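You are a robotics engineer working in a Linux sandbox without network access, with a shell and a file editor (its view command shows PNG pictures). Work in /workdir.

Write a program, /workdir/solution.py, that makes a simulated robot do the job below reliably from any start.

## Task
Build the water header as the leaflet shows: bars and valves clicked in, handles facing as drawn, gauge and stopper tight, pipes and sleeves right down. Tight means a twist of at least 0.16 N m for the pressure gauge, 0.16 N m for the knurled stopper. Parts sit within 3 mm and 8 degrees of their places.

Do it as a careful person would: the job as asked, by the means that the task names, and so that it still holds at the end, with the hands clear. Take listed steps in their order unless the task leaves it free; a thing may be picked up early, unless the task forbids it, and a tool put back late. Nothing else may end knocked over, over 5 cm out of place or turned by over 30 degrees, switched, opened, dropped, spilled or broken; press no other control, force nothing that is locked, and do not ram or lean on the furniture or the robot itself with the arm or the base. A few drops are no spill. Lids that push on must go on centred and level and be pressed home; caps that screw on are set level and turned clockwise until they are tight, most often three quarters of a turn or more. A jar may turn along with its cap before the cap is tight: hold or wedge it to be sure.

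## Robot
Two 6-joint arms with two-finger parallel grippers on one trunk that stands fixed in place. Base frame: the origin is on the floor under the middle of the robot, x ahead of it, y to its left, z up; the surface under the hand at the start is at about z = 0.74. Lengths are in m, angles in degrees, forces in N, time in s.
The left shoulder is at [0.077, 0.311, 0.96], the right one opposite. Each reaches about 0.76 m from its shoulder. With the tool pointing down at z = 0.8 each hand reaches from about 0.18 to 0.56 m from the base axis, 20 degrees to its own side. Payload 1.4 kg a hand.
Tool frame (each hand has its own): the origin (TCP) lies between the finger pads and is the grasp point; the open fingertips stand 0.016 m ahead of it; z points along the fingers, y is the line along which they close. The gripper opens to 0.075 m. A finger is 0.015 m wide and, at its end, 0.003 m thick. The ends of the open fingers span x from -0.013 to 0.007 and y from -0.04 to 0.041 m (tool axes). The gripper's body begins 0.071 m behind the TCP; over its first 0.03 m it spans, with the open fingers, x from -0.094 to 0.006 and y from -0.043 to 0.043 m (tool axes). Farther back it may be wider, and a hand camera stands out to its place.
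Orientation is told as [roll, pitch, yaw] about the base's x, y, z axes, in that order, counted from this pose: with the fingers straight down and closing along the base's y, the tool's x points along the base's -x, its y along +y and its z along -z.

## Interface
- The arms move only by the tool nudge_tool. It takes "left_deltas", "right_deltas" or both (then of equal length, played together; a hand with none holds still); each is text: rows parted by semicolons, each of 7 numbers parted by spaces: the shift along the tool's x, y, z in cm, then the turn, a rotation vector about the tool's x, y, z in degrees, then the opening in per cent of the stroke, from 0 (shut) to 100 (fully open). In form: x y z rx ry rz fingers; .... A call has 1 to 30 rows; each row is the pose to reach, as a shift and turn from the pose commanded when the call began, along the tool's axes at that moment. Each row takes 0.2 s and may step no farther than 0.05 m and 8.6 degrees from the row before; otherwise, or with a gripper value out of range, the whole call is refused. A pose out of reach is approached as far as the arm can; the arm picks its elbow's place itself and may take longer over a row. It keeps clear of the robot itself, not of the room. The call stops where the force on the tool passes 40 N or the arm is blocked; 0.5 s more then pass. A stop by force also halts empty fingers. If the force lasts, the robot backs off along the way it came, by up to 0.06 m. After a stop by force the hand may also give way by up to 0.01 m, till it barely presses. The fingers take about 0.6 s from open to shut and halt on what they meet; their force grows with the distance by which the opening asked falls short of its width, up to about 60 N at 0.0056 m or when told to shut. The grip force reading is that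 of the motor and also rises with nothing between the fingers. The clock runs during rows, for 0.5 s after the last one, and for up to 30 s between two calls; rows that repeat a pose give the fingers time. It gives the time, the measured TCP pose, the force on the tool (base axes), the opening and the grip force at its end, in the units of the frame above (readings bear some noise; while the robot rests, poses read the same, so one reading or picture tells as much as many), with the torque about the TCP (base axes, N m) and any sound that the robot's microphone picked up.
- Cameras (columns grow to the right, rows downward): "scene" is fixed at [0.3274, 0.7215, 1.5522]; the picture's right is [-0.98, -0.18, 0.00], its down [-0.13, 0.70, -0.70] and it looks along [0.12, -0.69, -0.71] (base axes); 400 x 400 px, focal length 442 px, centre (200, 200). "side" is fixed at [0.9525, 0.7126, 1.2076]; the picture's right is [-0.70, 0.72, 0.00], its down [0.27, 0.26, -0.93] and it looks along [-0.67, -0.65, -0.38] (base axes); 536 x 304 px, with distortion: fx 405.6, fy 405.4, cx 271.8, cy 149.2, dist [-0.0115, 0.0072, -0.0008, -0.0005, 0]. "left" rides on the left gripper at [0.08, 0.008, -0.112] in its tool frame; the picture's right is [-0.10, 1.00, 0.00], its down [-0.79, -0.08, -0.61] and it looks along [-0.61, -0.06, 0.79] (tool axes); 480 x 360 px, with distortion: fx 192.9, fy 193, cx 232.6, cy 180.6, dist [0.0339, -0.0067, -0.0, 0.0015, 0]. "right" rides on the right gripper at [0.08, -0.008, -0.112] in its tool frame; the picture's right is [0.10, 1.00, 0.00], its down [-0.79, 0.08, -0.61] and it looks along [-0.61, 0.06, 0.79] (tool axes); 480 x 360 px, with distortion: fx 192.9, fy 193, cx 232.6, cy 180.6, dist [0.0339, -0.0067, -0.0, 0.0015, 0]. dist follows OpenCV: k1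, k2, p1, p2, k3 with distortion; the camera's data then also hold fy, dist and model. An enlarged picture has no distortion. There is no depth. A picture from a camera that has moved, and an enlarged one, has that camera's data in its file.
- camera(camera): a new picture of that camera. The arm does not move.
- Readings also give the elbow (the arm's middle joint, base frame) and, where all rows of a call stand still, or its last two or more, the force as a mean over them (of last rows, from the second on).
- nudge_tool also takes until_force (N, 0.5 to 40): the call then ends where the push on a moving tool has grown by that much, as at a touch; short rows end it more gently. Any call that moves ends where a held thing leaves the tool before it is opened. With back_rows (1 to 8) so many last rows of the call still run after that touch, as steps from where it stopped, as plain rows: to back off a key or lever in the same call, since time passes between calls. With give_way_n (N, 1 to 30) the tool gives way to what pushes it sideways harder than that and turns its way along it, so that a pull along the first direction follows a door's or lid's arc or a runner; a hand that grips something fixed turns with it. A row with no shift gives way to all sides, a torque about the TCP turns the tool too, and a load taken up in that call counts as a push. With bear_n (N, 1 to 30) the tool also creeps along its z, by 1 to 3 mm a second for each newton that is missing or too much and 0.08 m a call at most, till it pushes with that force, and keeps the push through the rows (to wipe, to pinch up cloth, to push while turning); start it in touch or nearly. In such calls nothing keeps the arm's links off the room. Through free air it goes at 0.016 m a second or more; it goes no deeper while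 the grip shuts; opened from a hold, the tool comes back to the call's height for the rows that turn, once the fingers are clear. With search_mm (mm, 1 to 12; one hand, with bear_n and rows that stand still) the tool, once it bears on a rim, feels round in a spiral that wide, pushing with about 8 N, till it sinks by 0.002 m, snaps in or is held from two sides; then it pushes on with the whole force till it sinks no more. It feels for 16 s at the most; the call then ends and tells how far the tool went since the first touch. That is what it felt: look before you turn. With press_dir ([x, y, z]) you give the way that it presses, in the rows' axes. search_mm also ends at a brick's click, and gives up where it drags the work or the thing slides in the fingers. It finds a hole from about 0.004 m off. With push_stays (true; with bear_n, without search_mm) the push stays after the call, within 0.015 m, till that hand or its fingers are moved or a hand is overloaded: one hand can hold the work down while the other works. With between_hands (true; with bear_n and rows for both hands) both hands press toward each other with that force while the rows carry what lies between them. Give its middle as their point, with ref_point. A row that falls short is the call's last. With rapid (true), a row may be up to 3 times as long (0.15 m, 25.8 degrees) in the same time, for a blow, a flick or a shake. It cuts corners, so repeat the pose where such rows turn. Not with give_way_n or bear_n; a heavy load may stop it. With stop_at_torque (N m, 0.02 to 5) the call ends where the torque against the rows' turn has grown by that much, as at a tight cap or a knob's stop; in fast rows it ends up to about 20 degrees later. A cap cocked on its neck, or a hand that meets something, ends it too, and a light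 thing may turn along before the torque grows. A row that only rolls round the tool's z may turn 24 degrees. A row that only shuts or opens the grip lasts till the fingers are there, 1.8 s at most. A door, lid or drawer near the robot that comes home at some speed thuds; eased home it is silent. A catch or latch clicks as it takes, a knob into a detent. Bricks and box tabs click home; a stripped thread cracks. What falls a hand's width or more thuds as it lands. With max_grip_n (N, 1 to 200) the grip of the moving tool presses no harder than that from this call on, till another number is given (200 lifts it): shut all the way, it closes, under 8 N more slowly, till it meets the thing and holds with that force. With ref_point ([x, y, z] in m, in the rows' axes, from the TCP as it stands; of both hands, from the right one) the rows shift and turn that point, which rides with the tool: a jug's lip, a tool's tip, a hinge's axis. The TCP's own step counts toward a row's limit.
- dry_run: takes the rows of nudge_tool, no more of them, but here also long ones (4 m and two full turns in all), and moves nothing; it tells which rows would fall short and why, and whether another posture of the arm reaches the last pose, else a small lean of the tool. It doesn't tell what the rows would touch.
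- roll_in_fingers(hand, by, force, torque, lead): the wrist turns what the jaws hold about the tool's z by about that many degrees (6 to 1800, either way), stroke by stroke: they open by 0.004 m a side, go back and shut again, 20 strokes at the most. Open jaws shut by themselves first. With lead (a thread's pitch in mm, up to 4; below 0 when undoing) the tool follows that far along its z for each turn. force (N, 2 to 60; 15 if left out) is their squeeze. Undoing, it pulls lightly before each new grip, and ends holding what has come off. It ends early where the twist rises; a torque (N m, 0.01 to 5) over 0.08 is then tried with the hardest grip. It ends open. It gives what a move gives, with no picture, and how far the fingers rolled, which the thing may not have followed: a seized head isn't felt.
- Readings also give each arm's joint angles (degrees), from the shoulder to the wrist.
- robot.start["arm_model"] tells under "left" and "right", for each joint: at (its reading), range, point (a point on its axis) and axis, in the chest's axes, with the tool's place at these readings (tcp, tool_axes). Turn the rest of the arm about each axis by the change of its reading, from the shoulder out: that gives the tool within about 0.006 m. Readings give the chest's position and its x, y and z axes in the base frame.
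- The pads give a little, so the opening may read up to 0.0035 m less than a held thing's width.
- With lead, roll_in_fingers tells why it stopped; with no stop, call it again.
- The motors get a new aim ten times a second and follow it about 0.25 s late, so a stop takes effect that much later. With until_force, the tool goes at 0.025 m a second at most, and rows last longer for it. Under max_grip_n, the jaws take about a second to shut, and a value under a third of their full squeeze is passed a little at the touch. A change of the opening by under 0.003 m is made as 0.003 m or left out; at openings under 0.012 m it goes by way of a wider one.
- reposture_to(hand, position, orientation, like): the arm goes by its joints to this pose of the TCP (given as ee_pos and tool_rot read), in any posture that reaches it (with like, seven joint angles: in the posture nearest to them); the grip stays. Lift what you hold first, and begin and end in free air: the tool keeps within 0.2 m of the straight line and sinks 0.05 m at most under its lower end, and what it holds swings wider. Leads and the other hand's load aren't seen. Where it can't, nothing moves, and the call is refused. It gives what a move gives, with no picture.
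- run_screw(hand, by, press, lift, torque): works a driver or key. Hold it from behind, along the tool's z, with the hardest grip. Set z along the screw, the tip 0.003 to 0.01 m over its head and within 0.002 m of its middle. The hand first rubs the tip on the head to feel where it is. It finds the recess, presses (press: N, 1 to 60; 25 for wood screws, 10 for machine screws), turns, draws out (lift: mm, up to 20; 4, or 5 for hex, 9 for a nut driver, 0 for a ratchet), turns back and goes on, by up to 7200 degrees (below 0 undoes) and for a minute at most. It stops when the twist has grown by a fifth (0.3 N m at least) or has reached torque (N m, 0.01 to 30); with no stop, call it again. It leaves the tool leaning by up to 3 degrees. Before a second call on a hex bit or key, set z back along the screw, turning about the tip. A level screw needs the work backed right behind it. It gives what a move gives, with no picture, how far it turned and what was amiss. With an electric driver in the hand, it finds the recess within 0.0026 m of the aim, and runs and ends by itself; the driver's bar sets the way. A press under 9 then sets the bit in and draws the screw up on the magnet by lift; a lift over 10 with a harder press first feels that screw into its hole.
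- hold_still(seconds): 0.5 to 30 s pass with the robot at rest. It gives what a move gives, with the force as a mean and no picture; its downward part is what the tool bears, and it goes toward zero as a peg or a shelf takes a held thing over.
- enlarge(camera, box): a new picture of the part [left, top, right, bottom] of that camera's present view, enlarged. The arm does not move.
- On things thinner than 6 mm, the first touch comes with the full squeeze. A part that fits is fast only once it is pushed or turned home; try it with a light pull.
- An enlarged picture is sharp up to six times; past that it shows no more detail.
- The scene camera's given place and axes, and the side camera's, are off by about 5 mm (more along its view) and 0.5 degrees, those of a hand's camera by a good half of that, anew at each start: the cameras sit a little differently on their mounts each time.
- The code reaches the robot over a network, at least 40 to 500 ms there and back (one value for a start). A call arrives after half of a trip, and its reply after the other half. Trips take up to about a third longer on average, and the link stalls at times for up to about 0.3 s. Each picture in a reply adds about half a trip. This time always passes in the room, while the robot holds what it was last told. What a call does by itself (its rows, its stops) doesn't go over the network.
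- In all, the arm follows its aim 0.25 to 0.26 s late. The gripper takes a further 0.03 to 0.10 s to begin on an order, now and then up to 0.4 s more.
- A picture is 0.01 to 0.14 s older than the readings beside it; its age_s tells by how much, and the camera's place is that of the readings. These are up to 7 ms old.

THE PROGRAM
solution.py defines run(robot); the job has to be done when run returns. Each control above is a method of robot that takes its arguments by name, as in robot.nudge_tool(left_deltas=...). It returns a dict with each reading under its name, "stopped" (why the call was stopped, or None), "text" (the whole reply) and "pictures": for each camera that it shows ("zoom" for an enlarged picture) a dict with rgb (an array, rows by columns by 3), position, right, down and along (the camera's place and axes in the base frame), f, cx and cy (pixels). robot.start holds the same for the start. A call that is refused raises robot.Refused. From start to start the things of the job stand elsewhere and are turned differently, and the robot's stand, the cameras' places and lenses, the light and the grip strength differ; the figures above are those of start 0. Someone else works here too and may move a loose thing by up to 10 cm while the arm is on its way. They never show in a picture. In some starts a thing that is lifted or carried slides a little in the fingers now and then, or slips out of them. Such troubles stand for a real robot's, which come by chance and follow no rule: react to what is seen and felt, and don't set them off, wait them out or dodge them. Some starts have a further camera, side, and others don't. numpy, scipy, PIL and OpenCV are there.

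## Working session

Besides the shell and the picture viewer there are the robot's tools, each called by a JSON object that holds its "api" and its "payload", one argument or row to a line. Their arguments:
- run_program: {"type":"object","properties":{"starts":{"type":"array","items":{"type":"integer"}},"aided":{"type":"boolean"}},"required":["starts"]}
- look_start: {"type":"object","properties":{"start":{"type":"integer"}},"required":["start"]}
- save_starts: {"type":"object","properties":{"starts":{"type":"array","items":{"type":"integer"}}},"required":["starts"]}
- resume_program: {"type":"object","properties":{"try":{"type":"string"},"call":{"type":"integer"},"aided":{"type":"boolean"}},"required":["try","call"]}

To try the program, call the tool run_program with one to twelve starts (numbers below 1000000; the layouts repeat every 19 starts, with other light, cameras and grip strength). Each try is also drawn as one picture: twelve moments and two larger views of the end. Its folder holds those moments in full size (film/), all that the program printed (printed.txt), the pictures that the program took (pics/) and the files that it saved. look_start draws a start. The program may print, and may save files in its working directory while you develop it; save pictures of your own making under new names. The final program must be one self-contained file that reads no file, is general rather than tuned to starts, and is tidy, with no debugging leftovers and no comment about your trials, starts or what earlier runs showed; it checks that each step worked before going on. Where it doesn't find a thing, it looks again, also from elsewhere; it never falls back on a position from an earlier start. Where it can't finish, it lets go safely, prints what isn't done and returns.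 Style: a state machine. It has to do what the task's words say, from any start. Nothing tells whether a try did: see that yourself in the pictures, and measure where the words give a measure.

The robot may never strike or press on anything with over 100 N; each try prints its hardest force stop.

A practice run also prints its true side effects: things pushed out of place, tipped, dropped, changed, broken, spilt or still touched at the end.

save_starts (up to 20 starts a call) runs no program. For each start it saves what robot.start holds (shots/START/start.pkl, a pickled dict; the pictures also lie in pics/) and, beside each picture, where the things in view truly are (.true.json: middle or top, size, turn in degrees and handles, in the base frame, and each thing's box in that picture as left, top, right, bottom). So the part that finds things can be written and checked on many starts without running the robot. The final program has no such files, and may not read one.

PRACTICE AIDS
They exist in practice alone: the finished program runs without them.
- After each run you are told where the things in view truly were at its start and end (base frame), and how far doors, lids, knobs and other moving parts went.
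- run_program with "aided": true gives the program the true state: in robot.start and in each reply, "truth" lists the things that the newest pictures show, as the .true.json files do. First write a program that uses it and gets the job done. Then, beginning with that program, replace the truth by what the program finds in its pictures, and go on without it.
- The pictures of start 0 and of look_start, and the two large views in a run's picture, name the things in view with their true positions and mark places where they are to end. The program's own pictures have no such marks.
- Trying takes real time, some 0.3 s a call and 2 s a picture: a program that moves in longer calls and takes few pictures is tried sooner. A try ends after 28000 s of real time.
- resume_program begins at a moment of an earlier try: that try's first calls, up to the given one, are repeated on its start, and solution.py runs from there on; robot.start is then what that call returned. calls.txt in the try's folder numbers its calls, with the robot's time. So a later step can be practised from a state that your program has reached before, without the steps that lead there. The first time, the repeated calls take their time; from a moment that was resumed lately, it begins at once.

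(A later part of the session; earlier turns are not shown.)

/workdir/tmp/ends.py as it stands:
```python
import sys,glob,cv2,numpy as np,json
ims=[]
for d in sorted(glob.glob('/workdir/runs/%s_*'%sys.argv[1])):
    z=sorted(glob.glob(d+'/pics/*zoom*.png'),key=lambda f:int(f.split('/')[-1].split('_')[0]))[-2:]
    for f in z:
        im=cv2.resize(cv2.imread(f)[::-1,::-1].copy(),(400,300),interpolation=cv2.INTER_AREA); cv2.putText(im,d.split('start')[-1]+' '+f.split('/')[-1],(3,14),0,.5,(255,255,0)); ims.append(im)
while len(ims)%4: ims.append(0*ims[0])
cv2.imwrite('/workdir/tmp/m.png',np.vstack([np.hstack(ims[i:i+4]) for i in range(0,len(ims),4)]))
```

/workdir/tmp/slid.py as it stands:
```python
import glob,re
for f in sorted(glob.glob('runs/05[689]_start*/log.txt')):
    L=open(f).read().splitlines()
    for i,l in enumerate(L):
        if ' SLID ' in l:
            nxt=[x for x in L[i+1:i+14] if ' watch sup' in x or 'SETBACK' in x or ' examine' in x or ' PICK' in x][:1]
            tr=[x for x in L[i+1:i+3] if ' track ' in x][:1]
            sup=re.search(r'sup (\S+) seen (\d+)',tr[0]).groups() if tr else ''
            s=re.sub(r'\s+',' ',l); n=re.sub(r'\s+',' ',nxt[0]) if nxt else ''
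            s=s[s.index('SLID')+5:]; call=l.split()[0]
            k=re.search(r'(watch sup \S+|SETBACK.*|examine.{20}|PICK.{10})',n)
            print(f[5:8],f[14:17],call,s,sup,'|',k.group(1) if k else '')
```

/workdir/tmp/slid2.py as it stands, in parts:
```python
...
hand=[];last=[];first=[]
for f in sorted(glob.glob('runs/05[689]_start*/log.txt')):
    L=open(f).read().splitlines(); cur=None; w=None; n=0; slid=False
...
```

{"api": "run_program", "payload": {
  "starts": [520,521,522,523,524,525,526,527,528,529]
}}

```text
start 520: the program ran to its end; ended at 1931 s after 1433 calls; force stops 0; side effects: none; picture: runs/060_start520/film.png
truly, at the start (base frame, m): blue pipe stub middle [0.585, 0.446, 0.796], turned -91.0 degrees; copper sleeve middle [0.394, -0.39, 0.749], turned -15.0 degrees; blue pipe stub middle [0.585, 0.396, 0.796], turned -91.0 degrees; copper sleeve middle [0.362, -0.297, 0.764], turned -96.0 degrees; blue pipe stub middle [0.584, 0.346, 0.796], turned -91.0 degrees; copper sleeve middle [0.367, -0.247, 0.764], turned -96.0 degrees; red pipe stub middle [0.583, 0.296, 0.796], turned -91.0 degrees; copper sleeve middle [0.372, -0.197, 0.764], turned -96.0 degrees; red pipe stub middle [0.582, 0.246, 0.796], turned -91.0 degrees; copper sleeve middle [0.377, -0.148, 0.764], turned -96.0 degrees; cold water bar middle [0.388, 0.364, 0.761], turned 90.0 degrees; blue handled valve middle [0.485, -0.12, 0.775], turned 73.0 degrees; blue handled valve middle [0.441, -0.204, 0.778], turned -96.0 degrees; blue handled valve middle [0.436, -0.254, 0.778], turned -96.0 degrees; hot water bar middle [0.53, 0.234, 0.77], turned 80.0 degrees; red handled valve middle [0.431, -0.304, 0.778], turned -96.0 degrees
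truly, at the end (base frame, m): blue pipe stub middle [0.459, 0.02, 0.878], turned -93.0 degrees; copper sleeve middle [0.459, 0.021, 0.846], turned -9.0 degrees; blue pipe stub middle [0.46, 0.119, 0.878], turned -119.0 degrees; copper sleeve middle [0.552, 0.095, 0.866], turned -64.0 degrees; blue pipe stub middle [0.459, 0.07, 0.878], turned -136.0 degrees; copper sleeve middle [0.46, 0.119, 0.846], turned -63.0 degrees; red pipe stub middle [0.551, 0.045, 0.898], turned -77.0 degrees; copper sleeve middle [0.46, 0.07, 0.846], turned -89.0 degrees; red pipe stub middle [0.552, 0.095, 0.898], turned -120.0 degrees; copper sleeve middle [0.551, 0.045, 0.866], turned -78.0 degrees; cold water bar middle [0.46, 0.048, 0.783], turned -90.0 degrees; blue handled valve middle [0.454, 0.12, 0.824], turned -90.0 degrees; blue handled valve middle [0.454, 0.07, 0.824], turned -91.0 degrees; blue handled valve middle [0.454, 0.02, 0.824], turned -90.0 degrees; hot water bar middle [0.552, 0.048, 0.803], turned -90.0 degrees; red handled valve middle [0.546, 0.095, 0.844], turned -91.0 degrees
setback: the hot bar doesn't show where it should
the header is built

start 521: the program ran to its end; ended at 2047 s after 1493 calls; force stops 0; side effects: none; picture: runs/060_start521/film.png
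truly, at the start (base frame, m): blue pipe stub middle [0.49, 0.508, 0.796], turned -78.0 degrees; copper sleeve middle [0.475, -0.32, 0.764], turned -90.0 degrees; blue pipe stub middle [0.5, 0.459, 0.796], turned -78.0 degrees; copper sleeve middle [0.475, -0.27, 0.764], turned -90.0 degrees; blue pipe stub middle [0.511, 0.41, 0.796], turned -78.0 degrees; copper sleeve middle [0.475, -0.22, 0.764], turned -90.0 degrees; red pipe stub middle [0.521, 0.361, 0.796], turned -78.0 degrees; copper sleeve middle [0.475, -0.17, 0.764], turned -90.0 degrees; red pipe stub middle [0.532, 0.313, 0.796], turned -78.0 degrees; copper sleeve middle [0.475, -0.12, 0.764], turned -90.0 degrees; cold water bar middle [0.299, 0.265, 0.76], turned 153.0 degrees; blue handled valve middle [0.586, -0.062, 0.768], turned -159.0 degrees; blue handled valve middle [0.544, -0.17, 0.778], turned -90.0 degrees; blue handled valve middle [0.544, -0.22, 0.778], turned -90.0 degrees; hot water bar middle [0.437, 0.396, 0.777], turned -78.0 degrees; red handled valve middle [0.544, -0.27, 0.778], turned -90.0 degrees
truly, at the end (base frame, m): blue pipe stub middle [0.51, 0.17, 0.878], turned -170.0 degrees; copper sleeve middle [0.51, 0.12, 0.846], turned -48.0 degrees; blue pipe stub middle [0.51, 0.12, 0.878], turned -110.0 degrees; copper sleeve middle [0.509, 0.07, 0.846], turned -56.0 degrees; blue pipe stub middle [0.509, 0.07, 0.878], turned -78.0 degrees; copper sleeve middle [0.511, 0.17, 0.846], turned -58.0 degrees; red pipe stub middle [0.602, 0.145, 0.898], turned -108.0 degrees; copper sleeve middle [0.602, 0.095, 0.866], turned -62.0 degrees; red pipe stub middle [0.602, 0.095, 0.898], turned -75.0 degrees; copper sleeve middle [0.602, 0.145, 0.866], turned -56.0 degrees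; cold water bar middle [0.51, 0.098, 0.783], turned -90.0 degrees; blue handled valve middle [0.504, 0.17, 0.824], turned -90.0 degrees; blue handled valve middle [0.504, 0.12, 0.824], turned -91.0 degrees; blue handled valve middle [0.504, 0.07, 0.824], turned -91.0 degrees; hot water bar middle [0.602, 0.098, 0.803], turned -90.0 degrees; red handled valve middle [0.596, 0.145, 0.844], turned -89.0 degrees
the header is built

start 522: the program ran to its end; ended at 1766 s after 1341 calls; force stops 0; side effects: none; picture: runs/060_start522/film.png
truly, at the start (base frame, m): blue pipe stub middle [0.45, 0.53, 0.796], turned -64.0 degrees; copper sleeve middle [0.438, -0.335, 0.764], turned -137.0 degrees; blue pipe stub middle [0.472, 0.485, 0.796], turned -64.0 degrees; copper sleeve middle [0.425, -0.27, 0.764], turned -90.0 degrees; blue pipe stub middle [0.494, 0.439, 0.796], turned -64.0 degrees; copper sleeve middle [0.425, -0.22, 0.764], turned -90.0 degrees; red pipe stub middle [0.516, 0.394, 0.796], turned -64.0 degrees; copper sleeve middle [0.425, -0.17, 0.764], turned -90.0 degrees; red pipe stub middle [0.537, 0.349, 0.796], turned -64.0 degrees; copper sleeve middle [0.425, -0.12, 0.764], turned -90.0 degrees; cold water bar middle [0.362, 0.319, 0.77], turned -70.0 degrees; blue handled valve middle [0.458, -0.067, 0.774], turned -165.0 degrees; blue handled valve middle [0.494, -0.17, 0.778], turned -90.0 degrees; blue handled valve middle [0.494, -0.22, 0.778], turned -90.0 degrees; hot water bar middle [0.461, 0.377, 0.77], turned -55.0 degrees; red handled valve middle [0.494, -0.27, 0.778], turned -90.0 degrees
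truly, at the end (base frame, m): blue pipe stub middle [0.459, 0.12, 0.878], turned -154.0 degrees; copper sleeve middle [0.553, 0.095, 0.866], turned -92.0 degrees; blue pipe stub middle [0.461, 0.17, 0.878], turned -26.0 degrees; copper sleeve middle [0.46, 0.169, 0.846], turned -56.0 degrees; blue pipe stub middle [0.46, 0.07, 0.878], turned -138.0 degrees; copper sleeve middle [0.46, 0.069, 0.846], turned -59.0 degrees; red pipe stub middle [0.552, 0.145, 0.898], turned -110.0 degrees; copper sleeve middle [0.46, 0.12, 0.846], turned -46.0 degrees; red pipe stub middle [0.553, 0.096, 0.898], turned -53.0 degrees; copper sleeve middle [0.551, 0.145, 0.866], turned -54.0 degrees; cold water bar middle [0.46, 0.098, 0.783], turned -90.0 degrees; blue handled valve middle [0.454, 0.12, 0.824], turned -88.0 degrees; blue handled valve middle [0.454, 0.17, 0.824], turned -91.0 degrees; blue handled valve middle [0.454, 0.07, 0.824], turned -90.0 degrees; hot water bar middle [0.552, 0.098, 0.803], turned -90.0 degrees; red handled valve middle [0.546, 0.145, 0.844], turned -90.0 degrees
the header is built

start 523: the program ran to its end; ended at 1813 s after 1366 calls; force stops 0; side effects: none; picture: runs/060_start523/film.png
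truly, at the start (base frame, m): blue pipe stub middle [0.477, 0.364, 0.796], turned -76.0 degrees; copper sleeve middle [0.469, -0.517, 0.748], turned 121.0 degrees; blue pipe stub middle [0.489, 0.315, 0.796], turned -76.0 degrees; copper sleeve middle [0.425, -0.42, 0.764], turned -90.0 degrees; blue pipe stub middle [0.5, 0.266, 0.796], turned -76.0 degrees; copper sleeve middle [0.425, -0.37, 0.764], turned -90.0 degrees; red pipe stub middle [0.512, 0.218, 0.796], turned -76.0 degrees; copper sleeve middle [0.425, -0.32, 0.764], turned -90.0 degrees; red pipe stub middle [0.524, 0.169, 0.796], turned -76.0 degrees; copper sleeve middle [0.425, -0.27, 0.764], turned -90.0 degrees; cold water bar middle [0.288, 0.153, 0.764], turned 4.0 degrees; blue handled valve middle [0.494, -0.27, 0.778], turned -90.0 degrees; blue handled valve middle [0.494, -0.32, 0.778], turned -90.0 degrees; blue handled valve middle [0.494, -0.37, 0.778], turned -90.0 degrees; hot water bar middle [0.427, 0.25, 0.777], turned -76.0 degrees; red handled valve middle [0.494, -0.42, 0.778], turned -90.0 degrees
truly, at the end (base frame, m): blue pipe stub middle [0.46, 0.02, 0.878], turned 160.0 degrees; copper sleeve middle [0.46, -0.029, 0.846], turned -142.0 degrees; blue pipe stub middle [0.46, -0.08, 0.878], turned -135.0 degrees; copper sleeve middle [0.46, -0.08, 0.846], turned -42.0 degrees; blue pipe stub middle [0.46, -0.029, 0.878], turned -136.0 degrees; copper sleeve middle [0.46, 0.02, 0.846], turned -27.0 degrees; red pipe stub middle [0.551, -0.055, 0.898], turned -93.0 degrees; copper sleeve middle [0.552, -0.055, 0.866], turned -47.0 degrees; red pipe stub middle [0.554, -0.006, 0.898], turned -138.0 degrees; copper sleeve middle [0.553, -0.005, 0.866], turned -61.0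 degrees; cold water bar middle [0.46, -0.052, 0.783], turned -90.0 degrees; blue handled valve middle [0.454, -0.03, 0.824], turned -90.0 degrees; blue handled valve middle [0.454, -0.08, 0.824], turned -91.0 degrees; blue handled valve middle [0.453, 0.02, 0.824], turned -90.0 degrees; hot water bar middle [0.552, -0.052, 0.803], turned -90.0 degrees; red handled valve middle [0.546, -0.005, 0.844], turned -91.0 degrees
setback: the cold bar has slipped from the hand
the header is built

start 524: the program ran to its end; ended at 1816 s after 1439 calls; force stops 0; side effects: none; picture: runs/060_start524/film.png
truly, at the start (base frame, m): blue pipe stub middle [0.496, 0.514, 0.796], turned -83.0 degrees; copper sleeve middle [0.335, -0.356, 0.749], turned 165.0 degrees; blue pipe stub middle [0.502, 0.464, 0.796], turned -83.0 degrees; copper sleeve middle [0.348, -0.266, 0.764], turned -108.0 degrees; blue pipe stub middle [0.507, 0.415, 0.796], turned -83.0 degrees; copper sleeve middle [0.363, -0.219, 0.764], turned -108.0 degrees; red pipe stub middle [0.513, 0.365, 0.796], turned -83.0 degrees; copper sleeve middle [0.378, -0.171, 0.764], turned -108.0 degrees; red pipe stub middle [0.519, 0.315, 0.796], turned -83.0 degrees; copper sleeve middle [0.457, -0.101, 0.748], turned 101.0 degrees; cold water bar middle [0.277, 0.43, 0.754], turned 116.0 degrees; blue handled valve middle [0.459, -0.144, 0.778], turned -108.0 degrees; blue handled valve middle [0.444, -0.192, 0.778], turned -108.0 degrees; blue handled valve middle [0.429, -0.24, 0.778], turned -108.0 degrees; hot water bar middle [0.423, 0.468, 0.77], turned 107.0 degrees; red handled valve middle [0.413, -0.287, 0.778], turned -108.0 degrees
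truly, at the end (base frame, m): blue pipe stub middle [0.46, 0.17, 0.878], turned -152.0 degrees; copper sleeve middle [0.459, 0.07, 0.846], turned -112.0 degrees; blue pipe stub middle [0.46, 0.121, 0.878], turned 161.0 degrees; copper sleeve middle [0.552, 0.094, 0.866], turned -56.0 degrees; blue pipe stub middle [0.459, 0.07, 0.878], turned -148.0 degrees; copper sleeve middle [0.551, 0.144, 0.866], turned -65.0 degrees; red pipe stub middle [0.551, 0.144, 0.898], turned 170.0 degrees; copper sleeve middle [0.46, 0.121, 0.846], turned -77.0 degrees; red pipe stub middle [0.552, 0.094, 0.898], turned -71.0 degrees; copper sleeve middle [0.46, 0.17, 0.846], turned 57.0 degrees; cold water bar middle [0.46, 0.098, 0.783], turned -90.0 degrees; blue handled valve middle [0.454, 0.12, 0.824], turned -89.0 degrees; blue handled valve middle [0.454, 0.07, 0.824], turned -92.0 degrees; blue handled valve middle [0.454, 0.17, 0.824], turned -90.0 degrees; hot water bar middle [0.552, 0.098, 0.803], turned -90.0 degrees; red handled valve middle [0.546, 0.144, 0.844], turned -90.0 degrees
the header is built

start 525: the program ran to its end; ended at 2184 s after 1511 calls; force stops 0; side effects: none; picture: runs/060_start525/film.png
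truly, at the start (base frame, m): blue pipe stub middle [0.589, 0.41, 0.796], turned -106.0 degrees; copper sleeve middle [0.425, -0.37, 0.764], turned -90.0 degrees; blue pipe stub middle [0.575, 0.362, 0.796], turned -106.0 degrees; copper sleeve middle [0.425, -0.32, 0.764], turned -90.0 degrees; blue pipe stub middle [0.562, 0.314, 0.796], turned -106.0 degrees; copper sleeve middle [0.425, -0.27, 0.764], turned -90.0 degrees; red pipe stub middle [0.548, 0.266, 0.796], turned -106.0 degrees; copper sleeve middle [0.425, -0.22, 0.764], turned -90.0 degrees; red pipe stub middle [0.534, 0.218, 0.796], turned -106.0 degrees; copper sleeve middle [0.425, -0.17, 0.764], turned -90.0 degrees; cold water bar middle [0.368, 0.249, 0.77], turned -109.0 degrees; blue handled valve middle [0.498, -0.12, 0.774], turned -169.0 degrees; blue handled valve middle [0.494, -0.22, 0.778], turned -90.0 degrees; blue handled valve middle [0.494, -0.27, 0.778], turned -90.0 degrees; hot water bar middle [0.49, 0.336, 0.777], turned -106.0 degrees; red handled valve middle [0.494, -0.32, 0.778], turned -90.0 degrees
truly, at the end (base frame, m): blue pipe stub middle [0.46, 0.12, 0.878], turned 163.0 degrees; copper sleeve middle [0.552, 0.044, 0.866], turned -49.0 degrees; blue pipe stub middle [0.46, 0.021, 0.878], turned -179.0 degrees; copper sleeve middle [0.46, 0.119, 0.846], turned -44.0 degrees; blue pipe stub middle [0.46, 0.07, 0.878], turned 119.0 degrees; copper sleeve middle [0.459, 0.07, 0.846], turned -44.0 degrees; red pipe stub middle [0.553, 0.095, 0.898], turned -121.0 degrees; copper sleeve middle [0.46, 0.021, 0.846], turned -60.0 degrees; red pipe stub middle [0.552, 0.045, 0.898], turned -77.0 degrees; copper sleeve middle [0.553, 0.095, 0.866], turned -59.0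 degrees; cold water bar middle [0.46, 0.048, 0.783], turned -90.0 degrees; blue handled valve middle [0.454, 0.07, 0.824], turned -90.0 degrees; blue handled valve middle [0.454, 0.12, 0.824], turned -90.0 degrees; blue handled valve middle [0.454, 0.02, 0.824], turned -90.0 degrees; hot water bar middle [0.552, 0.048, 0.803], turned -90.0 degrees; red handled valve middle [0.546, 0.095, 0.844], turned -89.0 degrees
the header is built

start 526: the program ran to its end; ended at 2222 s after 1364 calls; force stops 0; side effects: none; picture: runs/060_start526/film.png
truly, at the start (base frame, m): blue pipe stub middle [0.521, 0.483, 0.796], turned -81.0 degrees; copper sleeve middle [0.401, -0.347, 0.764], turned -91.0 degrees; blue pipe stub middle [0.529, 0.433, 0.796], turned -81.0 degrees; copper sleeve middle [0.402, -0.297, 0.764], turned -91.0 degrees; blue pipe stub middle [0.537, 0.384, 0.796], turned -81.0 degrees; copper sleeve middle [0.403, -0.247, 0.764], turned -91.0 degrees; red pipe stub middle [0.545, 0.334, 0.796], turned -81.0 degrees; copper sleeve middle [0.403, -0.197, 0.764], turned -91.0 degrees; red pipe stub middle [0.553, 0.285, 0.796], turned -81.0 degrees; copper sleeve middle [0.419, -0.118, 0.763], turned -140.0 degrees; cold water bar middle [0.321, 0.38, 0.764], turned 65.0 degrees; blue handled valve middle [0.473, -0.149, 0.778], turned -91.0 degrees; blue handled valve middle [0.472, -0.199, 0.778], turned -91.0 degrees; blue handled valve middle [0.472, -0.249, 0.778], turned -91.0 degrees; hot water bar middle [0.438, 0.441, 0.77], turned -95.0 degrees; red handled valve middle [0.471, -0.299, 0.778], turned -91.0 degrees
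truly, at the end (base frame, m): blue pipe stub middle [0.459, 0.02, 0.878], turned -166.0 degrees; copper sleeve middle [0.552, 0.045, 0.866], turned -40.0 degrees; blue pipe stub middle [0.46, 0.07, 0.878], turned -101.0 degrees; copper sleeve middle [0.46, 0.07, 0.846], turned -39.0 degrees; blue pipe stub middle [0.46, 0.12, 0.878], turned -37.0 degrees; copper sleeve middle [0.46, 0.02, 0.846], turned -47.0 degrees; red pipe stub middle [0.553, 0.045, 0.898], turned -97.0 degrees; copper sleeve middle [0.553, 0.094, 0.867], turned -43.0 degrees; red pipe stub middle [0.553, 0.094, 0.899], turned -124.0 degrees; copper sleeve middle [0.46, 0.12, 0.846], turned -139.0 degrees; cold water bar middle [0.46, 0.048, 0.783], turned -90.0 degrees; blue handled valve middle [0.454, 0.12, 0.824], turned -91.0 degrees; blue handled valve middle [0.454, 0.07, 0.824], turned -92.0 degrees; blue handled valve middle [0.453, 0.02, 0.824], turned -90.0 degrees; hot water bar middle [0.552, 0.048, 0.803], turned -90.0 degrees; red handled valve middle [0.546, 0.095, 0.845], turned -90.0 degrees
setback: the hot bar doesn't show where it should
the header is built

start 527: the program ran to its end; ended at 2312 s after 1524 calls; force stops 0; side effects: none; picture: runs/060_start527/film.png
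truly, at the start (base frame, m): blue pipe stub middle [0.526, 0.352, 0.796], turned -84.0 degrees; copper sleeve middle [0.342, -0.488, 0.748], turned 176.0 degrees; blue pipe stub middle [0.532, 0.302, 0.796], turned -84.0 degrees; copper sleeve middle [0.33, -0.401, 0.764], turned -89.0 degrees; blue pipe stub middle [0.538, 0.253, 0.796], turned -84.0 degrees; copper sleeve middle [0.329, -0.351, 0.764], turned -89.0 degrees; red pipe stub middle [0.543, 0.203, 0.796], turned -84.0 degrees; copper sleeve middle [0.328, -0.301, 0.764], turned -89.0 degrees; red pipe stub middle [0.549, 0.153, 0.796], turned -84.0 degrees; copper sleeve middle [0.347, -0.205, 0.749], turned 179.0 degrees; cold water bar middle [0.339, 0.316, 0.768], turned -178.0 degrees; blue handled valve middle [0.397, -0.251, 0.778], turned -89.0 degrees; blue handled valve middle [0.397, -0.301, 0.778], turned -89.0 degrees; blue handled valve middle [0.398, -0.351, 0.778], turned -89.0 degrees; hot water bar middle [0.457, 0.168, 0.77], turned -85.0 degrees; red handled valve middle [0.399, -0.401, 0.778], turned -89.0 degrees
truly, at the end (base frame, m): blue pipe stub middle [0.46, 0.02, 0.878], turned 172.0 degrees; copper sleeve middle [0.46, -0.08, 0.846], turned -49.0 degrees; blue pipe stub middle [0.46, -0.08, 0.878], turned -84.0 degrees; copper sleeve middle [0.46, 0.02, 0.846], turned -9.0 degrees; blue pipe stub middle [0.46, -0.03, 0.878], turned -128.0 degrees; copper sleeve middle [0.552, -0.006, 0.866], turned -1.0 degrees; red pipe stub middle [0.551, -0.005, 0.898], turned -122.0 degrees; copper sleeve middle [0.551, -0.055, 0.866], turned -121.0 degrees; red pipe stub middle [0.552, -0.055, 0.898], turned -73.0 degrees; copper sleeve middle [0.46, -0.029, 0.846], turned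 52.0 degrees; cold water bar middle [0.46, -0.052, 0.783], turned -90.0 degrees; blue handled valve middle [0.454, 0.02, 0.824], turned -90.0 degrees; blue handled valve middle [0.454, -0.03, 0.824], turned -90.0 degrees; blue handled valve middle [0.454, -0.08, 0.824], turned -90.0 degrees; hot water bar middle [0.552, -0.052, 0.803], turned -90.0 degrees; red handled valve middle [0.546, -0.005, 0.844], turned -91.0 degrees
setback: the cold bar has slipped from the hand
setback: the cold bar doesn't show where it should
the header is built

start 528: the program ran to its end; ended at 2095 s after 1503 calls; force stops 0; side effects: none; picture: runs/060_start528/film.png
truly, at the start (base frame, m): blue pipe stub middle [0.553, 0.457, 0.796], turned -87.0 degrees; copper sleeve middle [0.288, -0.35, 0.764], turned -89.0 degrees; blue pipe stub middle [0.556, 0.407, 0.796], turned -87.0 degrees; copper sleeve middle [0.287, -0.3, 0.764], turned -89.0 degrees; blue pipe stub middle [0.559, 0.357, 0.796], turned -87.0 degrees; copper sleeve middle [0.286, -0.25, 0.764], turned -89.0 degrees; red pipe stub middle [0.562, 0.307, 0.796], turned -87.0 degrees; copper sleeve middle [0.285, -0.2, 0.764], turned -89.0 degrees; red pipe stub middle [0.564, 0.257, 0.796], turned -87.0 degrees; copper sleeve middle [0.284, -0.15, 0.764], turned -89.0 degrees; cold water bar middle [0.352, 0.342, 0.763], turned -62.0 degrees; blue handled valve middle [0.55, -0.124, 0.774], turned -168.0 degrees; blue handled valve middle [0.354, -0.199, 0.778], turned -89.0 degrees; blue handled valve middle [0.355, -0.249, 0.778], turned -89.0 degrees; hot water bar middle [0.519, 0.241, 0.77], turned 90.0 degrees; red handled valve middle [0.356, -0.299, 0.778], turned -89.0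 degrees
truly, at the end (base frame, m): blue pipe stub middle [0.459, 0.021, 0.878], turned -162.0 degrees; copper sleeve middle [0.552, 0.095, 0.866], turned 18.0 degrees; blue pipe stub middle [0.459, 0.12, 0.878], turned 152.0 degrees; copper sleeve middle [0.459, 0.12, 0.846], turned -45.0 degrees; blue pipe stub middle [0.46, 0.071, 0.878], turned -149.0 degrees; copper sleeve middle [0.46, 0.021, 0.846], turned -41.0 degrees; red pipe stub middle [0.552, 0.045, 0.898], turned -101.0 degrees; copper sleeve middle [0.46, 0.071, 0.846], turned -59.0 degrees; red pipe stub middle [0.552, 0.095, 0.898], turned -132.0 degrees; copper sleeve middle [0.552, 0.045, 0.866], turned -37.0 degrees; cold water bar middle [0.46, 0.048, 0.783], turned -90.0 degrees; blue handled valve middle [0.454, 0.07, 0.824], turned -91.0 degrees; blue handled valve middle [0.454, 0.12, 0.824], turned -90.0 degrees; blue handled valve middle [0.454, 0.02, 0.824], turned -90.0 degrees; hot water bar middle [0.552, 0.048, 0.803], turned -90.0 degrees; red handled valve middle [0.546, 0.095, 0.844], turned -90.0 degrees
the header is built

start 529: the program ran to its end; ended at 2151 s after 1421 calls; force stops 0; side effects: none; picture: runs/060_start529/film.png
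truly, at the start (base frame, m): blue pipe stub middle [0.458, 0.509, 0.796], turned -67.0 degrees; copper sleeve middle [0.453, -0.357, 0.75], turned -13.0 degrees; blue pipe stub middle [0.477, 0.462, 0.796], turned -67.0 degrees; copper sleeve middle [0.425, -0.27, 0.764], turned -90.0 degrees; blue pipe stub middle [0.497, 0.416, 0.796], turned -67.0 degrees; copper sleeve middle [0.425, -0.22, 0.764], turned -90.0 degrees; red pipe stub middle [0.516, 0.37, 0.796], turned -67.0 degrees; copper sleeve middle [0.425, -0.17, 0.764], turned -90.0 degrees; red pipe stub middle [0.535, 0.324, 0.796], turned -67.0 degrees; copper sleeve middle [0.448, -0.096, 0.764], turned 161.0 degrees; cold water bar middle [0.286, 0.356, 0.761], turned -80.0 degrees; blue handled valve middle [0.494, -0.12, 0.778], turned -90.0 degrees; blue handled valve middle [0.494, -0.17, 0.778], turned -90.0 degrees; blue handled valve middle [0.494, -0.22, 0.778], turned -90.0 degrees; hot water bar middle [0.41, 0.483, 0.77], turned 126.0 degrees; red handled valve middle [0.494, -0.27, 0.778], turned -90.0 degrees
truly, at the end (base frame, m): blue pipe stub middle [0.46, 0.07, 0.878], turned -162.0 degrees; copper sleeve middle [0.46, 0.069, 0.846], turned 173.0 degrees; blue pipe stub middle [0.46, 0.12, 0.878], turned -98.0 degrees; copper sleeve middle [0.461, 0.17, 0.846], turned -55.0 degrees; blue pipe stub middle [0.46, 0.17, 0.878], turned -54.0 degrees; copper sleeve middle [0.46, 0.12, 0.846], turned -51.0 degrees; red pipe stub middle [0.553, 0.095, 0.898], turned -84.0 degrees; copper sleeve middle [0.552, 0.095, 0.866], turned -62.0 degrees; red pipe stub middle [0.553, 0.144, 0.898], turned -126.0 degrees; copper sleeve middle [0.553, 0.144, 0.866], turned -171.0 degrees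; cold water bar middle [0.46, 0.098, 0.783], turned -90.0 degrees; blue handled valve middle [0.454, 0.17, 0.824], turned -90.0 degrees; blue handled valve middle [0.454, 0.12, 0.824], turned -91.0 degrees; blue handled valve middle [0.454, 0.07, 0.824], turned -92.0 degrees; hot water bar middle [0.552, 0.098, 0.803], turned -90.0 degrees; red handled valve middle [0.546, 0.144, 0.845], turned -90.0 degrees
the header is built
```

```bash
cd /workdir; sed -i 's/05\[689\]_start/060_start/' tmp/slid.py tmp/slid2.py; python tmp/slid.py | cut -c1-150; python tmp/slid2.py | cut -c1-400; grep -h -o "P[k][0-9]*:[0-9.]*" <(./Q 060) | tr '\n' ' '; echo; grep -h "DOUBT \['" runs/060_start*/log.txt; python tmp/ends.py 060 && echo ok
```

```text
060 521 [1306 sleeve [-3.3 -0.1 0.5] mm [-0.1 -0.4 0.2] deg  | watch sup 0.56/0.84
060 524 [1258 sleeve [0.6 0.7 2.1] mm [-0.6 1.2 0.9] deg  | watch sup 0.60/0.93
060 524 [1297 sleeve [2.1 0.3 2.2] mm [ 0.1 11. 0.6] deg  | watch sup 0.56/0.96
060 525 [251 stopper [-3. -0.1 2. ] mm [ 0.2 5.2 -0.3] deg ('0.55', '134') | watch sup 0.56/0.68
060 525 [1146 sleeve [-1.7 0.2 -0.2] mm [ 0.4 1.5 -0.1] deg  | watch sup 0.49/0.88
060 526 [252 cold bar [-4.3 -0. 4.9] mm [ 2. -7.7 0.9] deg ('0.70', '770') | PICK cold bar(
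060 526 [324 stopper [-3.9 0.2 0.8] mm [ 0.1 6.7 -0.3] deg ('0.69', '134') | watch sup 0.69/0.64
060 526 [332 stopper [-5. 0. 0.5] mm [-0. -0.6 -0.2] deg  | watch sup 0.69/0.64
060 526 [777 blue valve [6.2 0.2 8.9] mm [ 0.9 -6. 2. ] deg ('0.76', '225') | watch sup 0.73/0.81
060 527 [233 cold bar [ 9.7 -0.1 10.5] mm [ 5.2 15.8 -4.3] deg ('0.26', '1077') | SETBACK the cold bar doesn't show where it should
060 528 [608 red valve [-0. -1.1 5.9] mm [ 1.9 4.3 -0.4] deg ('0.60', '64') | PICK red valve
060 529 [1185 sleeve [-3.1 0.1 2.7] mm [-0.4 8.5 0.5] deg ('0.62', '114') | watch sup 0.49/0.89
103 [0.4    0.4504 0.471  0.48   0.52   0.6    0.69   0.8   ]
50 [0.45   0.4696 0.4845 0.5    0.5325 0.595  0.63   0.721 ] [0.6   0.775 0.9   0.955 1.102 1.2  ]
(0.45, np.float64(0.5), 9.5, 6, True, True, '060_start521', '[1276')
(0.47, np.float64(0.1), 8.0, 4, False, True, '060_start529', '[1119')
(0.48, np.float64(0.3), 11.0, 7, False, True, '060_start529', '[1279')
(0.49, np.float64(0.4), 4.7, 5, False, True, '060_start522', '[1235')
(0.5, np.float64(0.6), 6.6, 5, False, True, '060_start526', '[1179')
(0.5, np.float64(0.6), 7.7, 13, False, True, '060_start527', '[1142')
(0.51, np.float64(0.4), 5.4, 8, False, True, '060_start526', '[1118')
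(0.52, np.float64(0.3), 5.4, 6, False, True, '060_start529', '[1072')
(0.52, np.float64(0.5), 8.7, 4, False, True, '060_start527', '[1225')
(0.52, np.float64(0.6), 9.8, 8, False, True, '060_start520', '[1266')
[]
[]
[(0.49, True, '060_start525', '[1121'), (0.49, True, '060_start529', '[1162'), (0.52, False, '060_start522', '[1235'), (0.52, False, '060_start524', '[1378'), (0.53, False, '060_start526', '[1179'), (0.54, False, '060_start524', '[1217'), (0.55, False, '060_start527', '[1328'), (0.55, False, '060_start528', '[1152'), (0.56, True, '060_start521', '[1276'), (0.59, False, '060_start527', '[1142'), (0
watches: slid 16.0 else 7.217391304347826
Pk13:0.33 Pk8:0.40 Pk25:0.33 Pk19:0.42 Pk20:0.41 Pk9:0.35 Pk14:0.58 Pk17:0.44 Pk17:0.51 Pk11:0.41 Pk16:0.37 Pk12:0.45 Pk13:0.32 Pk13:0.46 Pk11:0.42 Pk10:0.40 Pk16:0.49 Pk8:0.36 Pk17:0.42 Pk11:0.35 
[1285 1685s r1993]   review t bar:18.6/0.0/0.62 d bar:18.2/0.0/0.65 opper:10.1/0.0/0.60 gauge:10.1/0.0/0.59 valve:12.5/0.0/0.51 valve:12.8/0.0/0.59 valve:13.0/0.0/0.45 valve:12.5/0.0/0.56 valve:12.9/0.0/0.55  pipe:20.0/0.3/0.91  pipe:19.5/1.4/0.92  pipe:19.3/0.9/0.84  pipe:19.6/3.0/0.85  pipe:20.2/0.3/0.85 leeve:80.6/0.0/0.59 leeve:80.7/0.0/0.76 leeve:80.9/0.0/0.59 leeve:81.0/0.0/0.52 leeve:79.9/0.0/0.56 DOUBT ['blue pipe']
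ok
```

View /workdir/tmp/m.png

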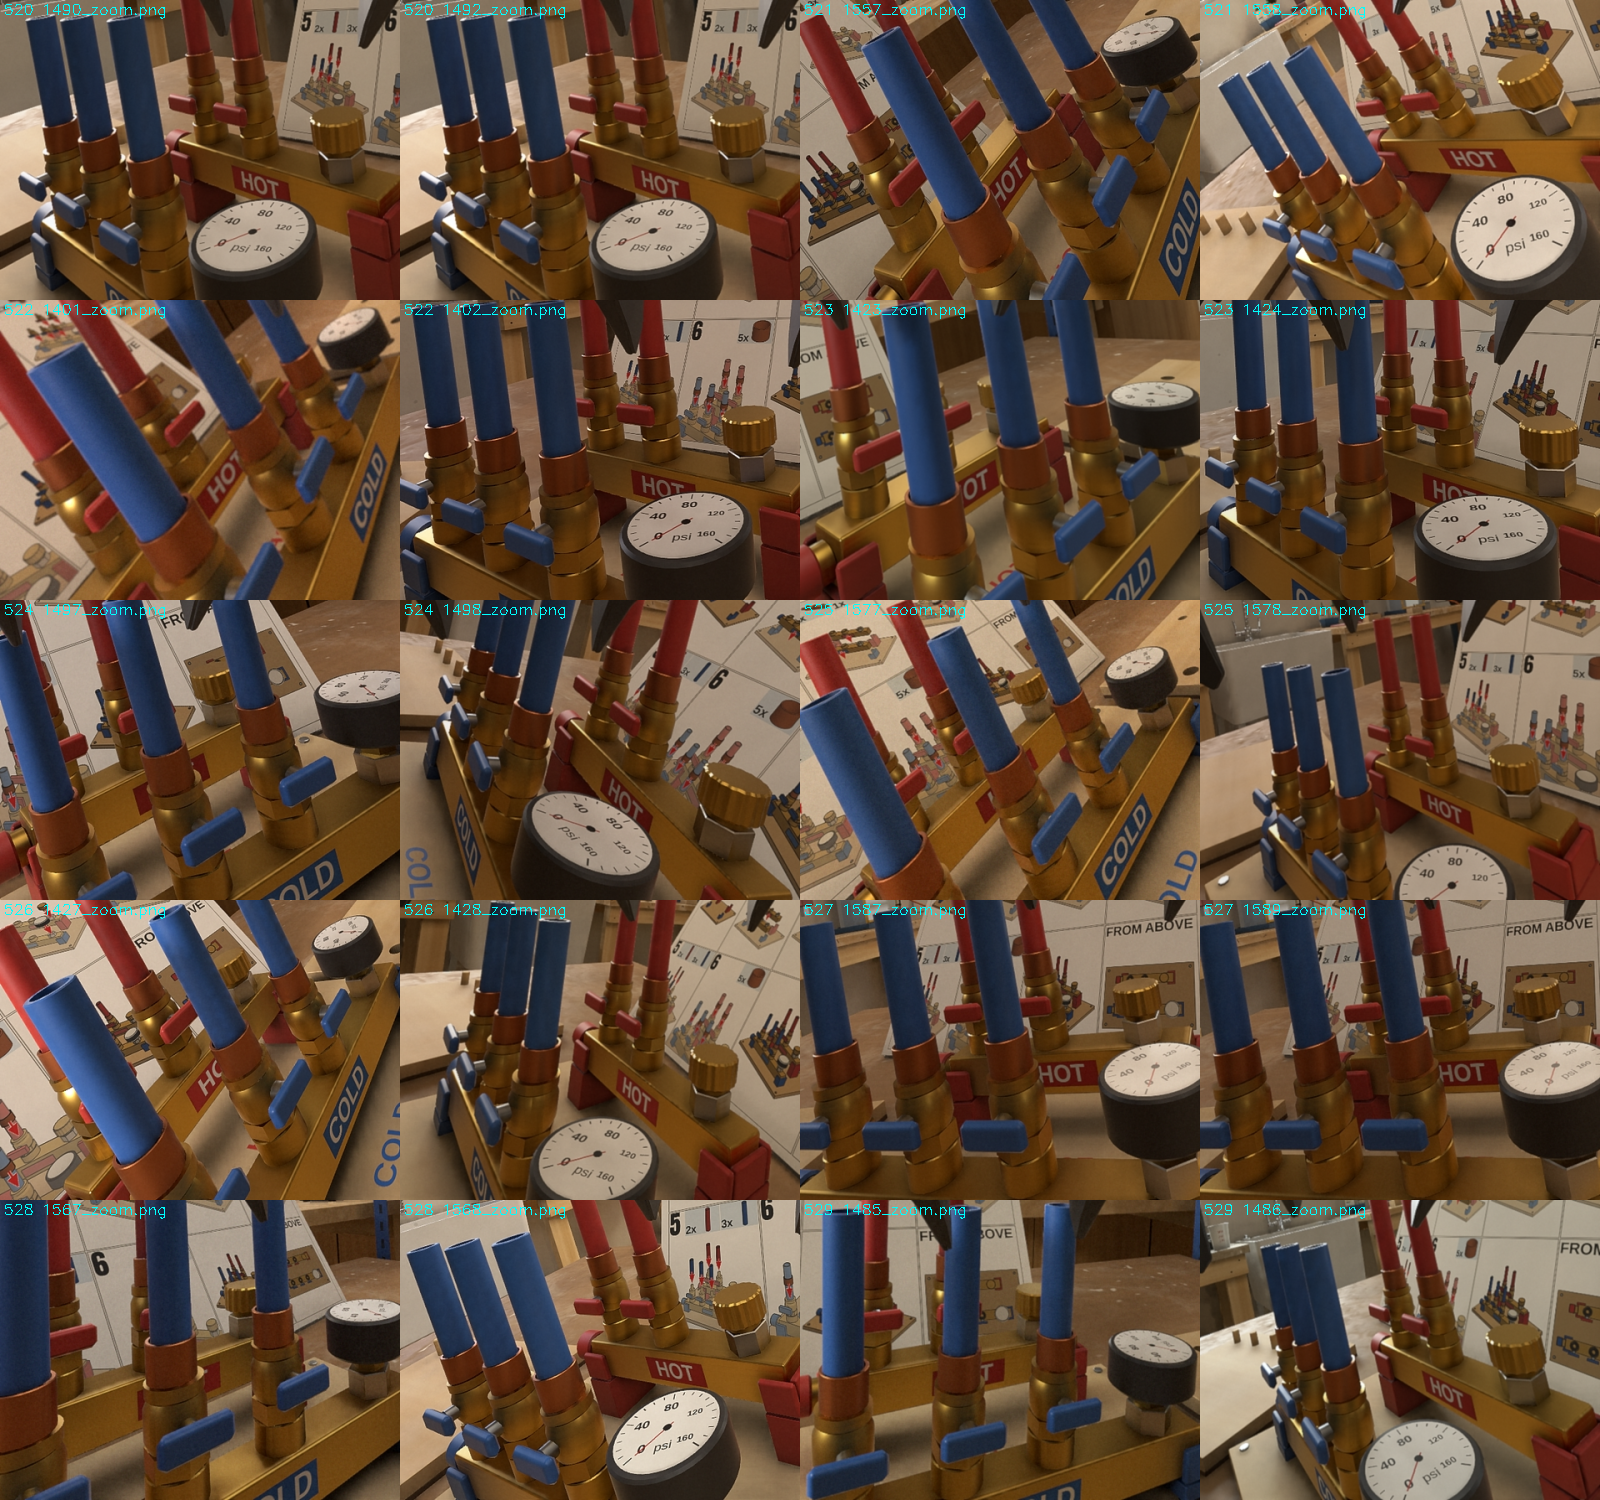

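```bash
cd /workdir; ./Q 060 | sed 's/ w0 v0\]/]/g; s/ w[0-9] v1 P[0-9]*\]/]/g; s/ w[0-9] v1\]/]/g' | grep -o "sl[lr]\[[0-9]* w[0-9][0-9] v[0-9]*\]S*" | tr '\n' ' '; echo; ./P 060_start524 1275 1378 130 | grep -v hold_still | head -50
```

```text
sll[1194 w10 v1] slr[1217 w10 v1]SS slr[1121 w29 v6]S slr[1345 w10 v2] slr[1425 w12 v3] slr[1142 w13 v3] slr[1038 w10 v3] sll[1152 w51 v11] slr[1162 w19 v4]S 
1276 watch sup 0.53/0.93 xy -0.2 -0.5 depth -14.6 rot 7.5 -4.6 -0.0 land -0.77 -1.11
1282 watch sup 0.60/0.93 xy 0.0 0.7 depth -16.0 rot 8.0 -4.7 -0.0 land -0.22 -0.11
1288 watch sup 0.63/0.93 xy 0.3 1.1 depth -16.6 rot 8.1 -4.8 0.0 land 0.12 0.17
1294 watch sup 0.55/0.92 xy 0.3 1.3 depth -16.9 rot 8.2 -4.8 0.0 land 0.21 0.33
1295 swing 2.4 F [-3.9 -5. -0.2]
1297 SLID sleeve [2.1 0.3 2.2] mm [0.1 11. 0.6] deg
1297 watch sup 0.56/0.96 xy -0.2 -0.1 depth 10.2 rot -2.6 1.0 -0.0 
1297 FASTEN
1303 examine True sleeve sup 0.13 seen 266 xy 0.1 -0.1 depth 80.2 rot 0.5 0.1 0.0 filled True over [0. 0.]
1303 PICK sleeve(370 -173 764 t2) left cost 1.4 w19 at [367.7 -168.6 776.7] az -60 tilt 23 -> at [455.6 119.7 930. ] az -31 tilt 2
1308 track sleeve sup 0.84 seen 143 [-0.2 0.3 0.4] mm [-0.1 -0.1 -0. ] deg
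1311 track sleeve sup 0.81 seen 137 [-0.2 0.2 0.3] mm [-0.5 -0.4 -0.1] deg
1312 close_in True [-0.2 0.3 -0.9] mm [0.4 0.8 0. ] deg
1312 approach off [-0.2 0.3 -0.9] mm [0.4 0.8 0. ] deg part moved [-0.3 0.8 0.7] mm [-0.4 -0.3 -0. ] deg
1313 clasp width 18.5 want 19.1
1316 track sleeve sup 0.76 seen 135 in hand [-1.9 0.1 -1.4] mm [0.3 -2.2 -0.1] deg
1319 track sleeve sup 0.57 seen 134 in hand [-1.8 -0.2 -1.3] mm [0.7 -0.7 -0.4] deg
1326 watch sup 0.74/0.95 xy -2.1 1.3 depth -29.7 rot -1.2 1.4 -0.0 land -1.54 3.70
1329 watch sup 0.63/0.93 xy -0.1 3.0 depth -10.1 rot 0.9 -1.2 0.0 land 1.74 2.13
1332 watch sup 0.68/0.93 xy 0.1 0.2 depth -9.6 rot 0.2 -1.6 0.0 land -0.52 0.52
1338 watch sup 0.67/0.94 xy 0.1 -0.1 depth -9.8 rot 0.3 -1.6 0.0 land -0.78 0.33
1344 watch sup 0.68/0.94 xy 0.4 0.2 depth -10.1 rot 0.4 -1.7 0.0 land -0.38 0.27
1348 watch sup 0.68/0.93 xy 1.3 0.3 depth -10.5 rot 0.4 -1.9 -0.0 land 0.13 -0.46
1353 watch sup 0.67/0.93 xy 0.7 0.1 depth -10.5 rot 0.5 -1.7 -0.0 land -0.28 -0.01
1356 watch sup 0.70/0.93 xy 1.0 0.5 depth -10.7 rot 0.5 -1.9 0.0 land 0.14 -0.04
1357 swing 2.6 F [-4. 1.1 -0.4]
1359 watch sup 0.62/0.84 xy -0.8 -0.6 depth 10.3 rot -1.4 1.6 0.0 
1359 FASTEN
1365 examine True sleeve sup 0.08 seen 267 xy -0.2 0.3 depth 80.0 rot -0.1 -0.5 -0.0 filled True over [0. 0.]
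1365 INSPECT sleeve(321 -357 750 t92) q 0.35
1378 parts sleeve(321 -358 750 t88)41 MISSING []
1378 PICK sleeve(321 -358 750 t88) right cost 5.3 w19 at [318.4 -366.1 758.5] az 70 tilt 37 -> at [451.1 60. 926. ] az 40 tilt 55 
```

```bash
cd /workdir; ./P 060_start528 1152 1400 140 | grep -v hold_still | awk '/swing/{print prev; getline; print; next} /PICK|track|FASTEN|clasp/{print} {prev=$0}' | head -34; echo; ./P 060_start525 1121 1290 140 | grep -v hold_still | awk '/swing/{print prev; getline; print; next} /PICK|FASTEN|clasp/{print} {prev=$0}' | head -17
```

```text
1152 PICK sleeve(290 -302 764 t1) left cost 2.8 w19 at [288.2 -293.8 773.8] az -74 tilt 44 -> at [452. 125.3 927.5] az -30 tilt 45 seat risk
1157 track sleeve sup 0.71 seen 133 [-0.2 1. 0.4] mm [-0. -0. 0.] deg
1160 track sleeve sup 0.62 seen 100 [0.1 -0. -0.2] mm [0. 0.1 -0. ] deg
1162 clasp width 18.5 want 19.1
1165 track sleeve sup 0.67 seen 114 in hand [-2.1 -0.3 2.5] mm [-0.3 8.8 0.3] deg
1170 track sleeve sup 0.65 seen 114 in hand [-2.6 -0.4 3.3] mm [0.3 9. -0.1] deg
1186 watch sup 0.53/0.94 xy 0.7 0.2 depth -9.0 rot 1.1 -0.2 -0.0 land 0.08 0.22
1189 watch sup 0.55/0.91 xy 0.0 0.1 depth -0.6 rot 1.5 -0.4 -0.0 
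1186 watch sup 0.53/0.94 xy 0.7 0.2 depth -9.0 rot 1.1 -0.2 -0.0 land 0.08 0.22
1193 watch sup 0.57/0.94 xy 3.5 0.5 depth -18.4 rot 1.6 -2.4 0.0 land 2.30 -0.64
1207 watch sup 0.63/0.93 xy 1.3 -0.2 depth -16.2 rot 1.3 -3.8 0.0 land 0.03 -0.16
1210 watch sup 0.54/0.91 xy 0.0 -0.1 depth -0.7 rot 1.5 -1.5 0.0 
1207 watch sup 0.63/0.93 xy 1.3 -0.2 depth -16.2 rot 1.3 -3.8 0.0 land 0.03 -0.16
1215 watch sup 0.62/0.93 xy 3.6 0.3 depth -16.7 rot 1.4 -3.3 -0.0 land 2.33 -0.90
1223 watch sup 0.56/0.93 xy 1.0 0.1 depth -14.1 rot 2.4 -3.5 0.0 land 0.04 0.11
1226 watch sup 0.55/0.93 xy -0.1 0.3 depth -0.5 rot 2.4 -1.6 0.0 
1254 watch sup 0.58/0.93 xy 0.6 -0.1 depth -6.1 rot -0.4 1.4 -0.0 land 0.03 -0.10
1257 watch sup 0.59/0.95 xy 0.4 -0.1 depth -0.5 rot -0.1 0.2 0.0 
1254 watch sup 0.58/0.93 xy 0.6 -0.1 depth -6.1 rot -0.4 1.4 -0.0 land 0.03 -0.10
1263 watch sup 0.60/0.94 xy 2.4 0.5 depth -10.2 rot -0.3 0.0 0.0 land 1.60 -0.43
1267 watch sup 0.56/0.94 xy 0.5 -0.3 depth -8.4 rot -1.1 0.7 0.0 land -0.36 -0.19
1270 watch sup 0.56/0.94 xy 0.2 -0.5 depth -0.5 rot -0.6 0.1 0.0 
1267 watch sup 0.56/0.94 xy 0.5 -0.3 depth -8.4 rot -1.1 0.7 0.0 land -0.36 -0.19
1276 watch sup 0.59/0.94 xy 3.2 1.2 depth -14.3 rot 0.0 -1.1 0.0 land 2.49 -0.19
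1291 watch sup 0.60/0.95 xy 0.9 0.1 depth -12.1 rot -1.4 0.1 0.0 land -0.06 0.05
1294 watch sup 0.60/0.95 xy 0.3 -0.1 depth -0.5 rot -1.1 -0.3 -0.0 
1311 watch sup 0.56/0.90 xy 0.3 -0.1 depth -6.8 rot -1.2 1.0 -0.0 land -0.31 0.03
1314 watch sup 0.57/0.88 xy -0.1 -0.1 depth -0.6 rot -0.8 -0.4 0.0 
1311 watch sup 0.56/0.90 xy 0.3 -0.1 depth -6.8 rot -1.2 1.0 -0.0 land -0.31 0.03
1320 watch sup 0.58/0.80 xy 2.9 0.5 depth -9.1 rot -1.2 -0.1 -0.0 land 2.24 -0.75
1333 watch sup 0.57/0.90 xy -0.0 0.2 depth -6.0 rot -1.4 1.3 -0.0 land -0.36 0.41
1336 watch sup 0.58/0.89 xy -0.2 -0.0 depth -0.6 rot -0.9 -0.3 0.0 
1333 watch sup 0.57/0.90 xy -0.0 0.2 depth -6.0 rot -1.4 1.3 -0.0 land -0.36 0.41
1341 watch sup 0.58/0.89 xy 3.0 1.1 depth -10.9 rot -0.8 -0.6 0.0 land 2.43 -0.21

1121 PICK sleeve(425 -374 764 t1) right cost 2.9 w19 at [417.5 -372.4 774. ] az -14 tilt 45 -> at [544.6 37.4 947.3] az 30 tilt 45 seat risk
1133 clasp width 18.4 want 19.1
1193 watch sup 0.50/0.89 xy -0.4 0.5 depth -9.5 rot -2.4 5.8 0.0 land -0.63 0.13
1196 watch sup 0.53/0.94 xy 0.3 0.5 depth -0.0 rot -3.5 6.9 -0.0 
1193 watch sup 0.50/0.89 xy -0.4 0.5 depth -9.5 rot -2.4 5.8 0.0 land -0.63 0.13
1202 watch sup 0.54/0.89 xy -1.1 -0.5 depth -9.4 rot -3.2 6.0 0.0 land -1.13 -1.00
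1237 watch sup 0.53/0.89 xy -0.6 0.1 depth -12.0 rot -1.9 5.8 0.0 land -0.75 -0.32
1239 swing 1.7 F [1.1 1.1 3.2]
1259 watch sup 0.52/0.91 xy 0.3 0.2 depth -8.8 rot 0.5 -1.3 0.0 land 0.10 -0.02
1262 watch sup 0.44/0.93 xy 1.9 0.3 depth -1.1 rot -0.1 -5.6 0.0 
1281 watch sup 0.64/0.88 xy -0.1 -0.1 depth -10.2 rot 0.4 -0.1 0.0 land -0.18 -0.37
1284 watch sup 0.61/0.91 xy -0.6 -0.3 depth -1.5 rot -0.0 0.8 -0.0 
1281 watch sup 0.64/0.88 xy -0.1 -0.1 depth -10.2 rot 0.4 -0.1 0.0 land -0.18 -0.37
1290 watch sup 0.64/0.89 xy -0.2 0.4 depth -18.1 rot 1.8 -1.3 0.0 land -0.33 -0.05
```

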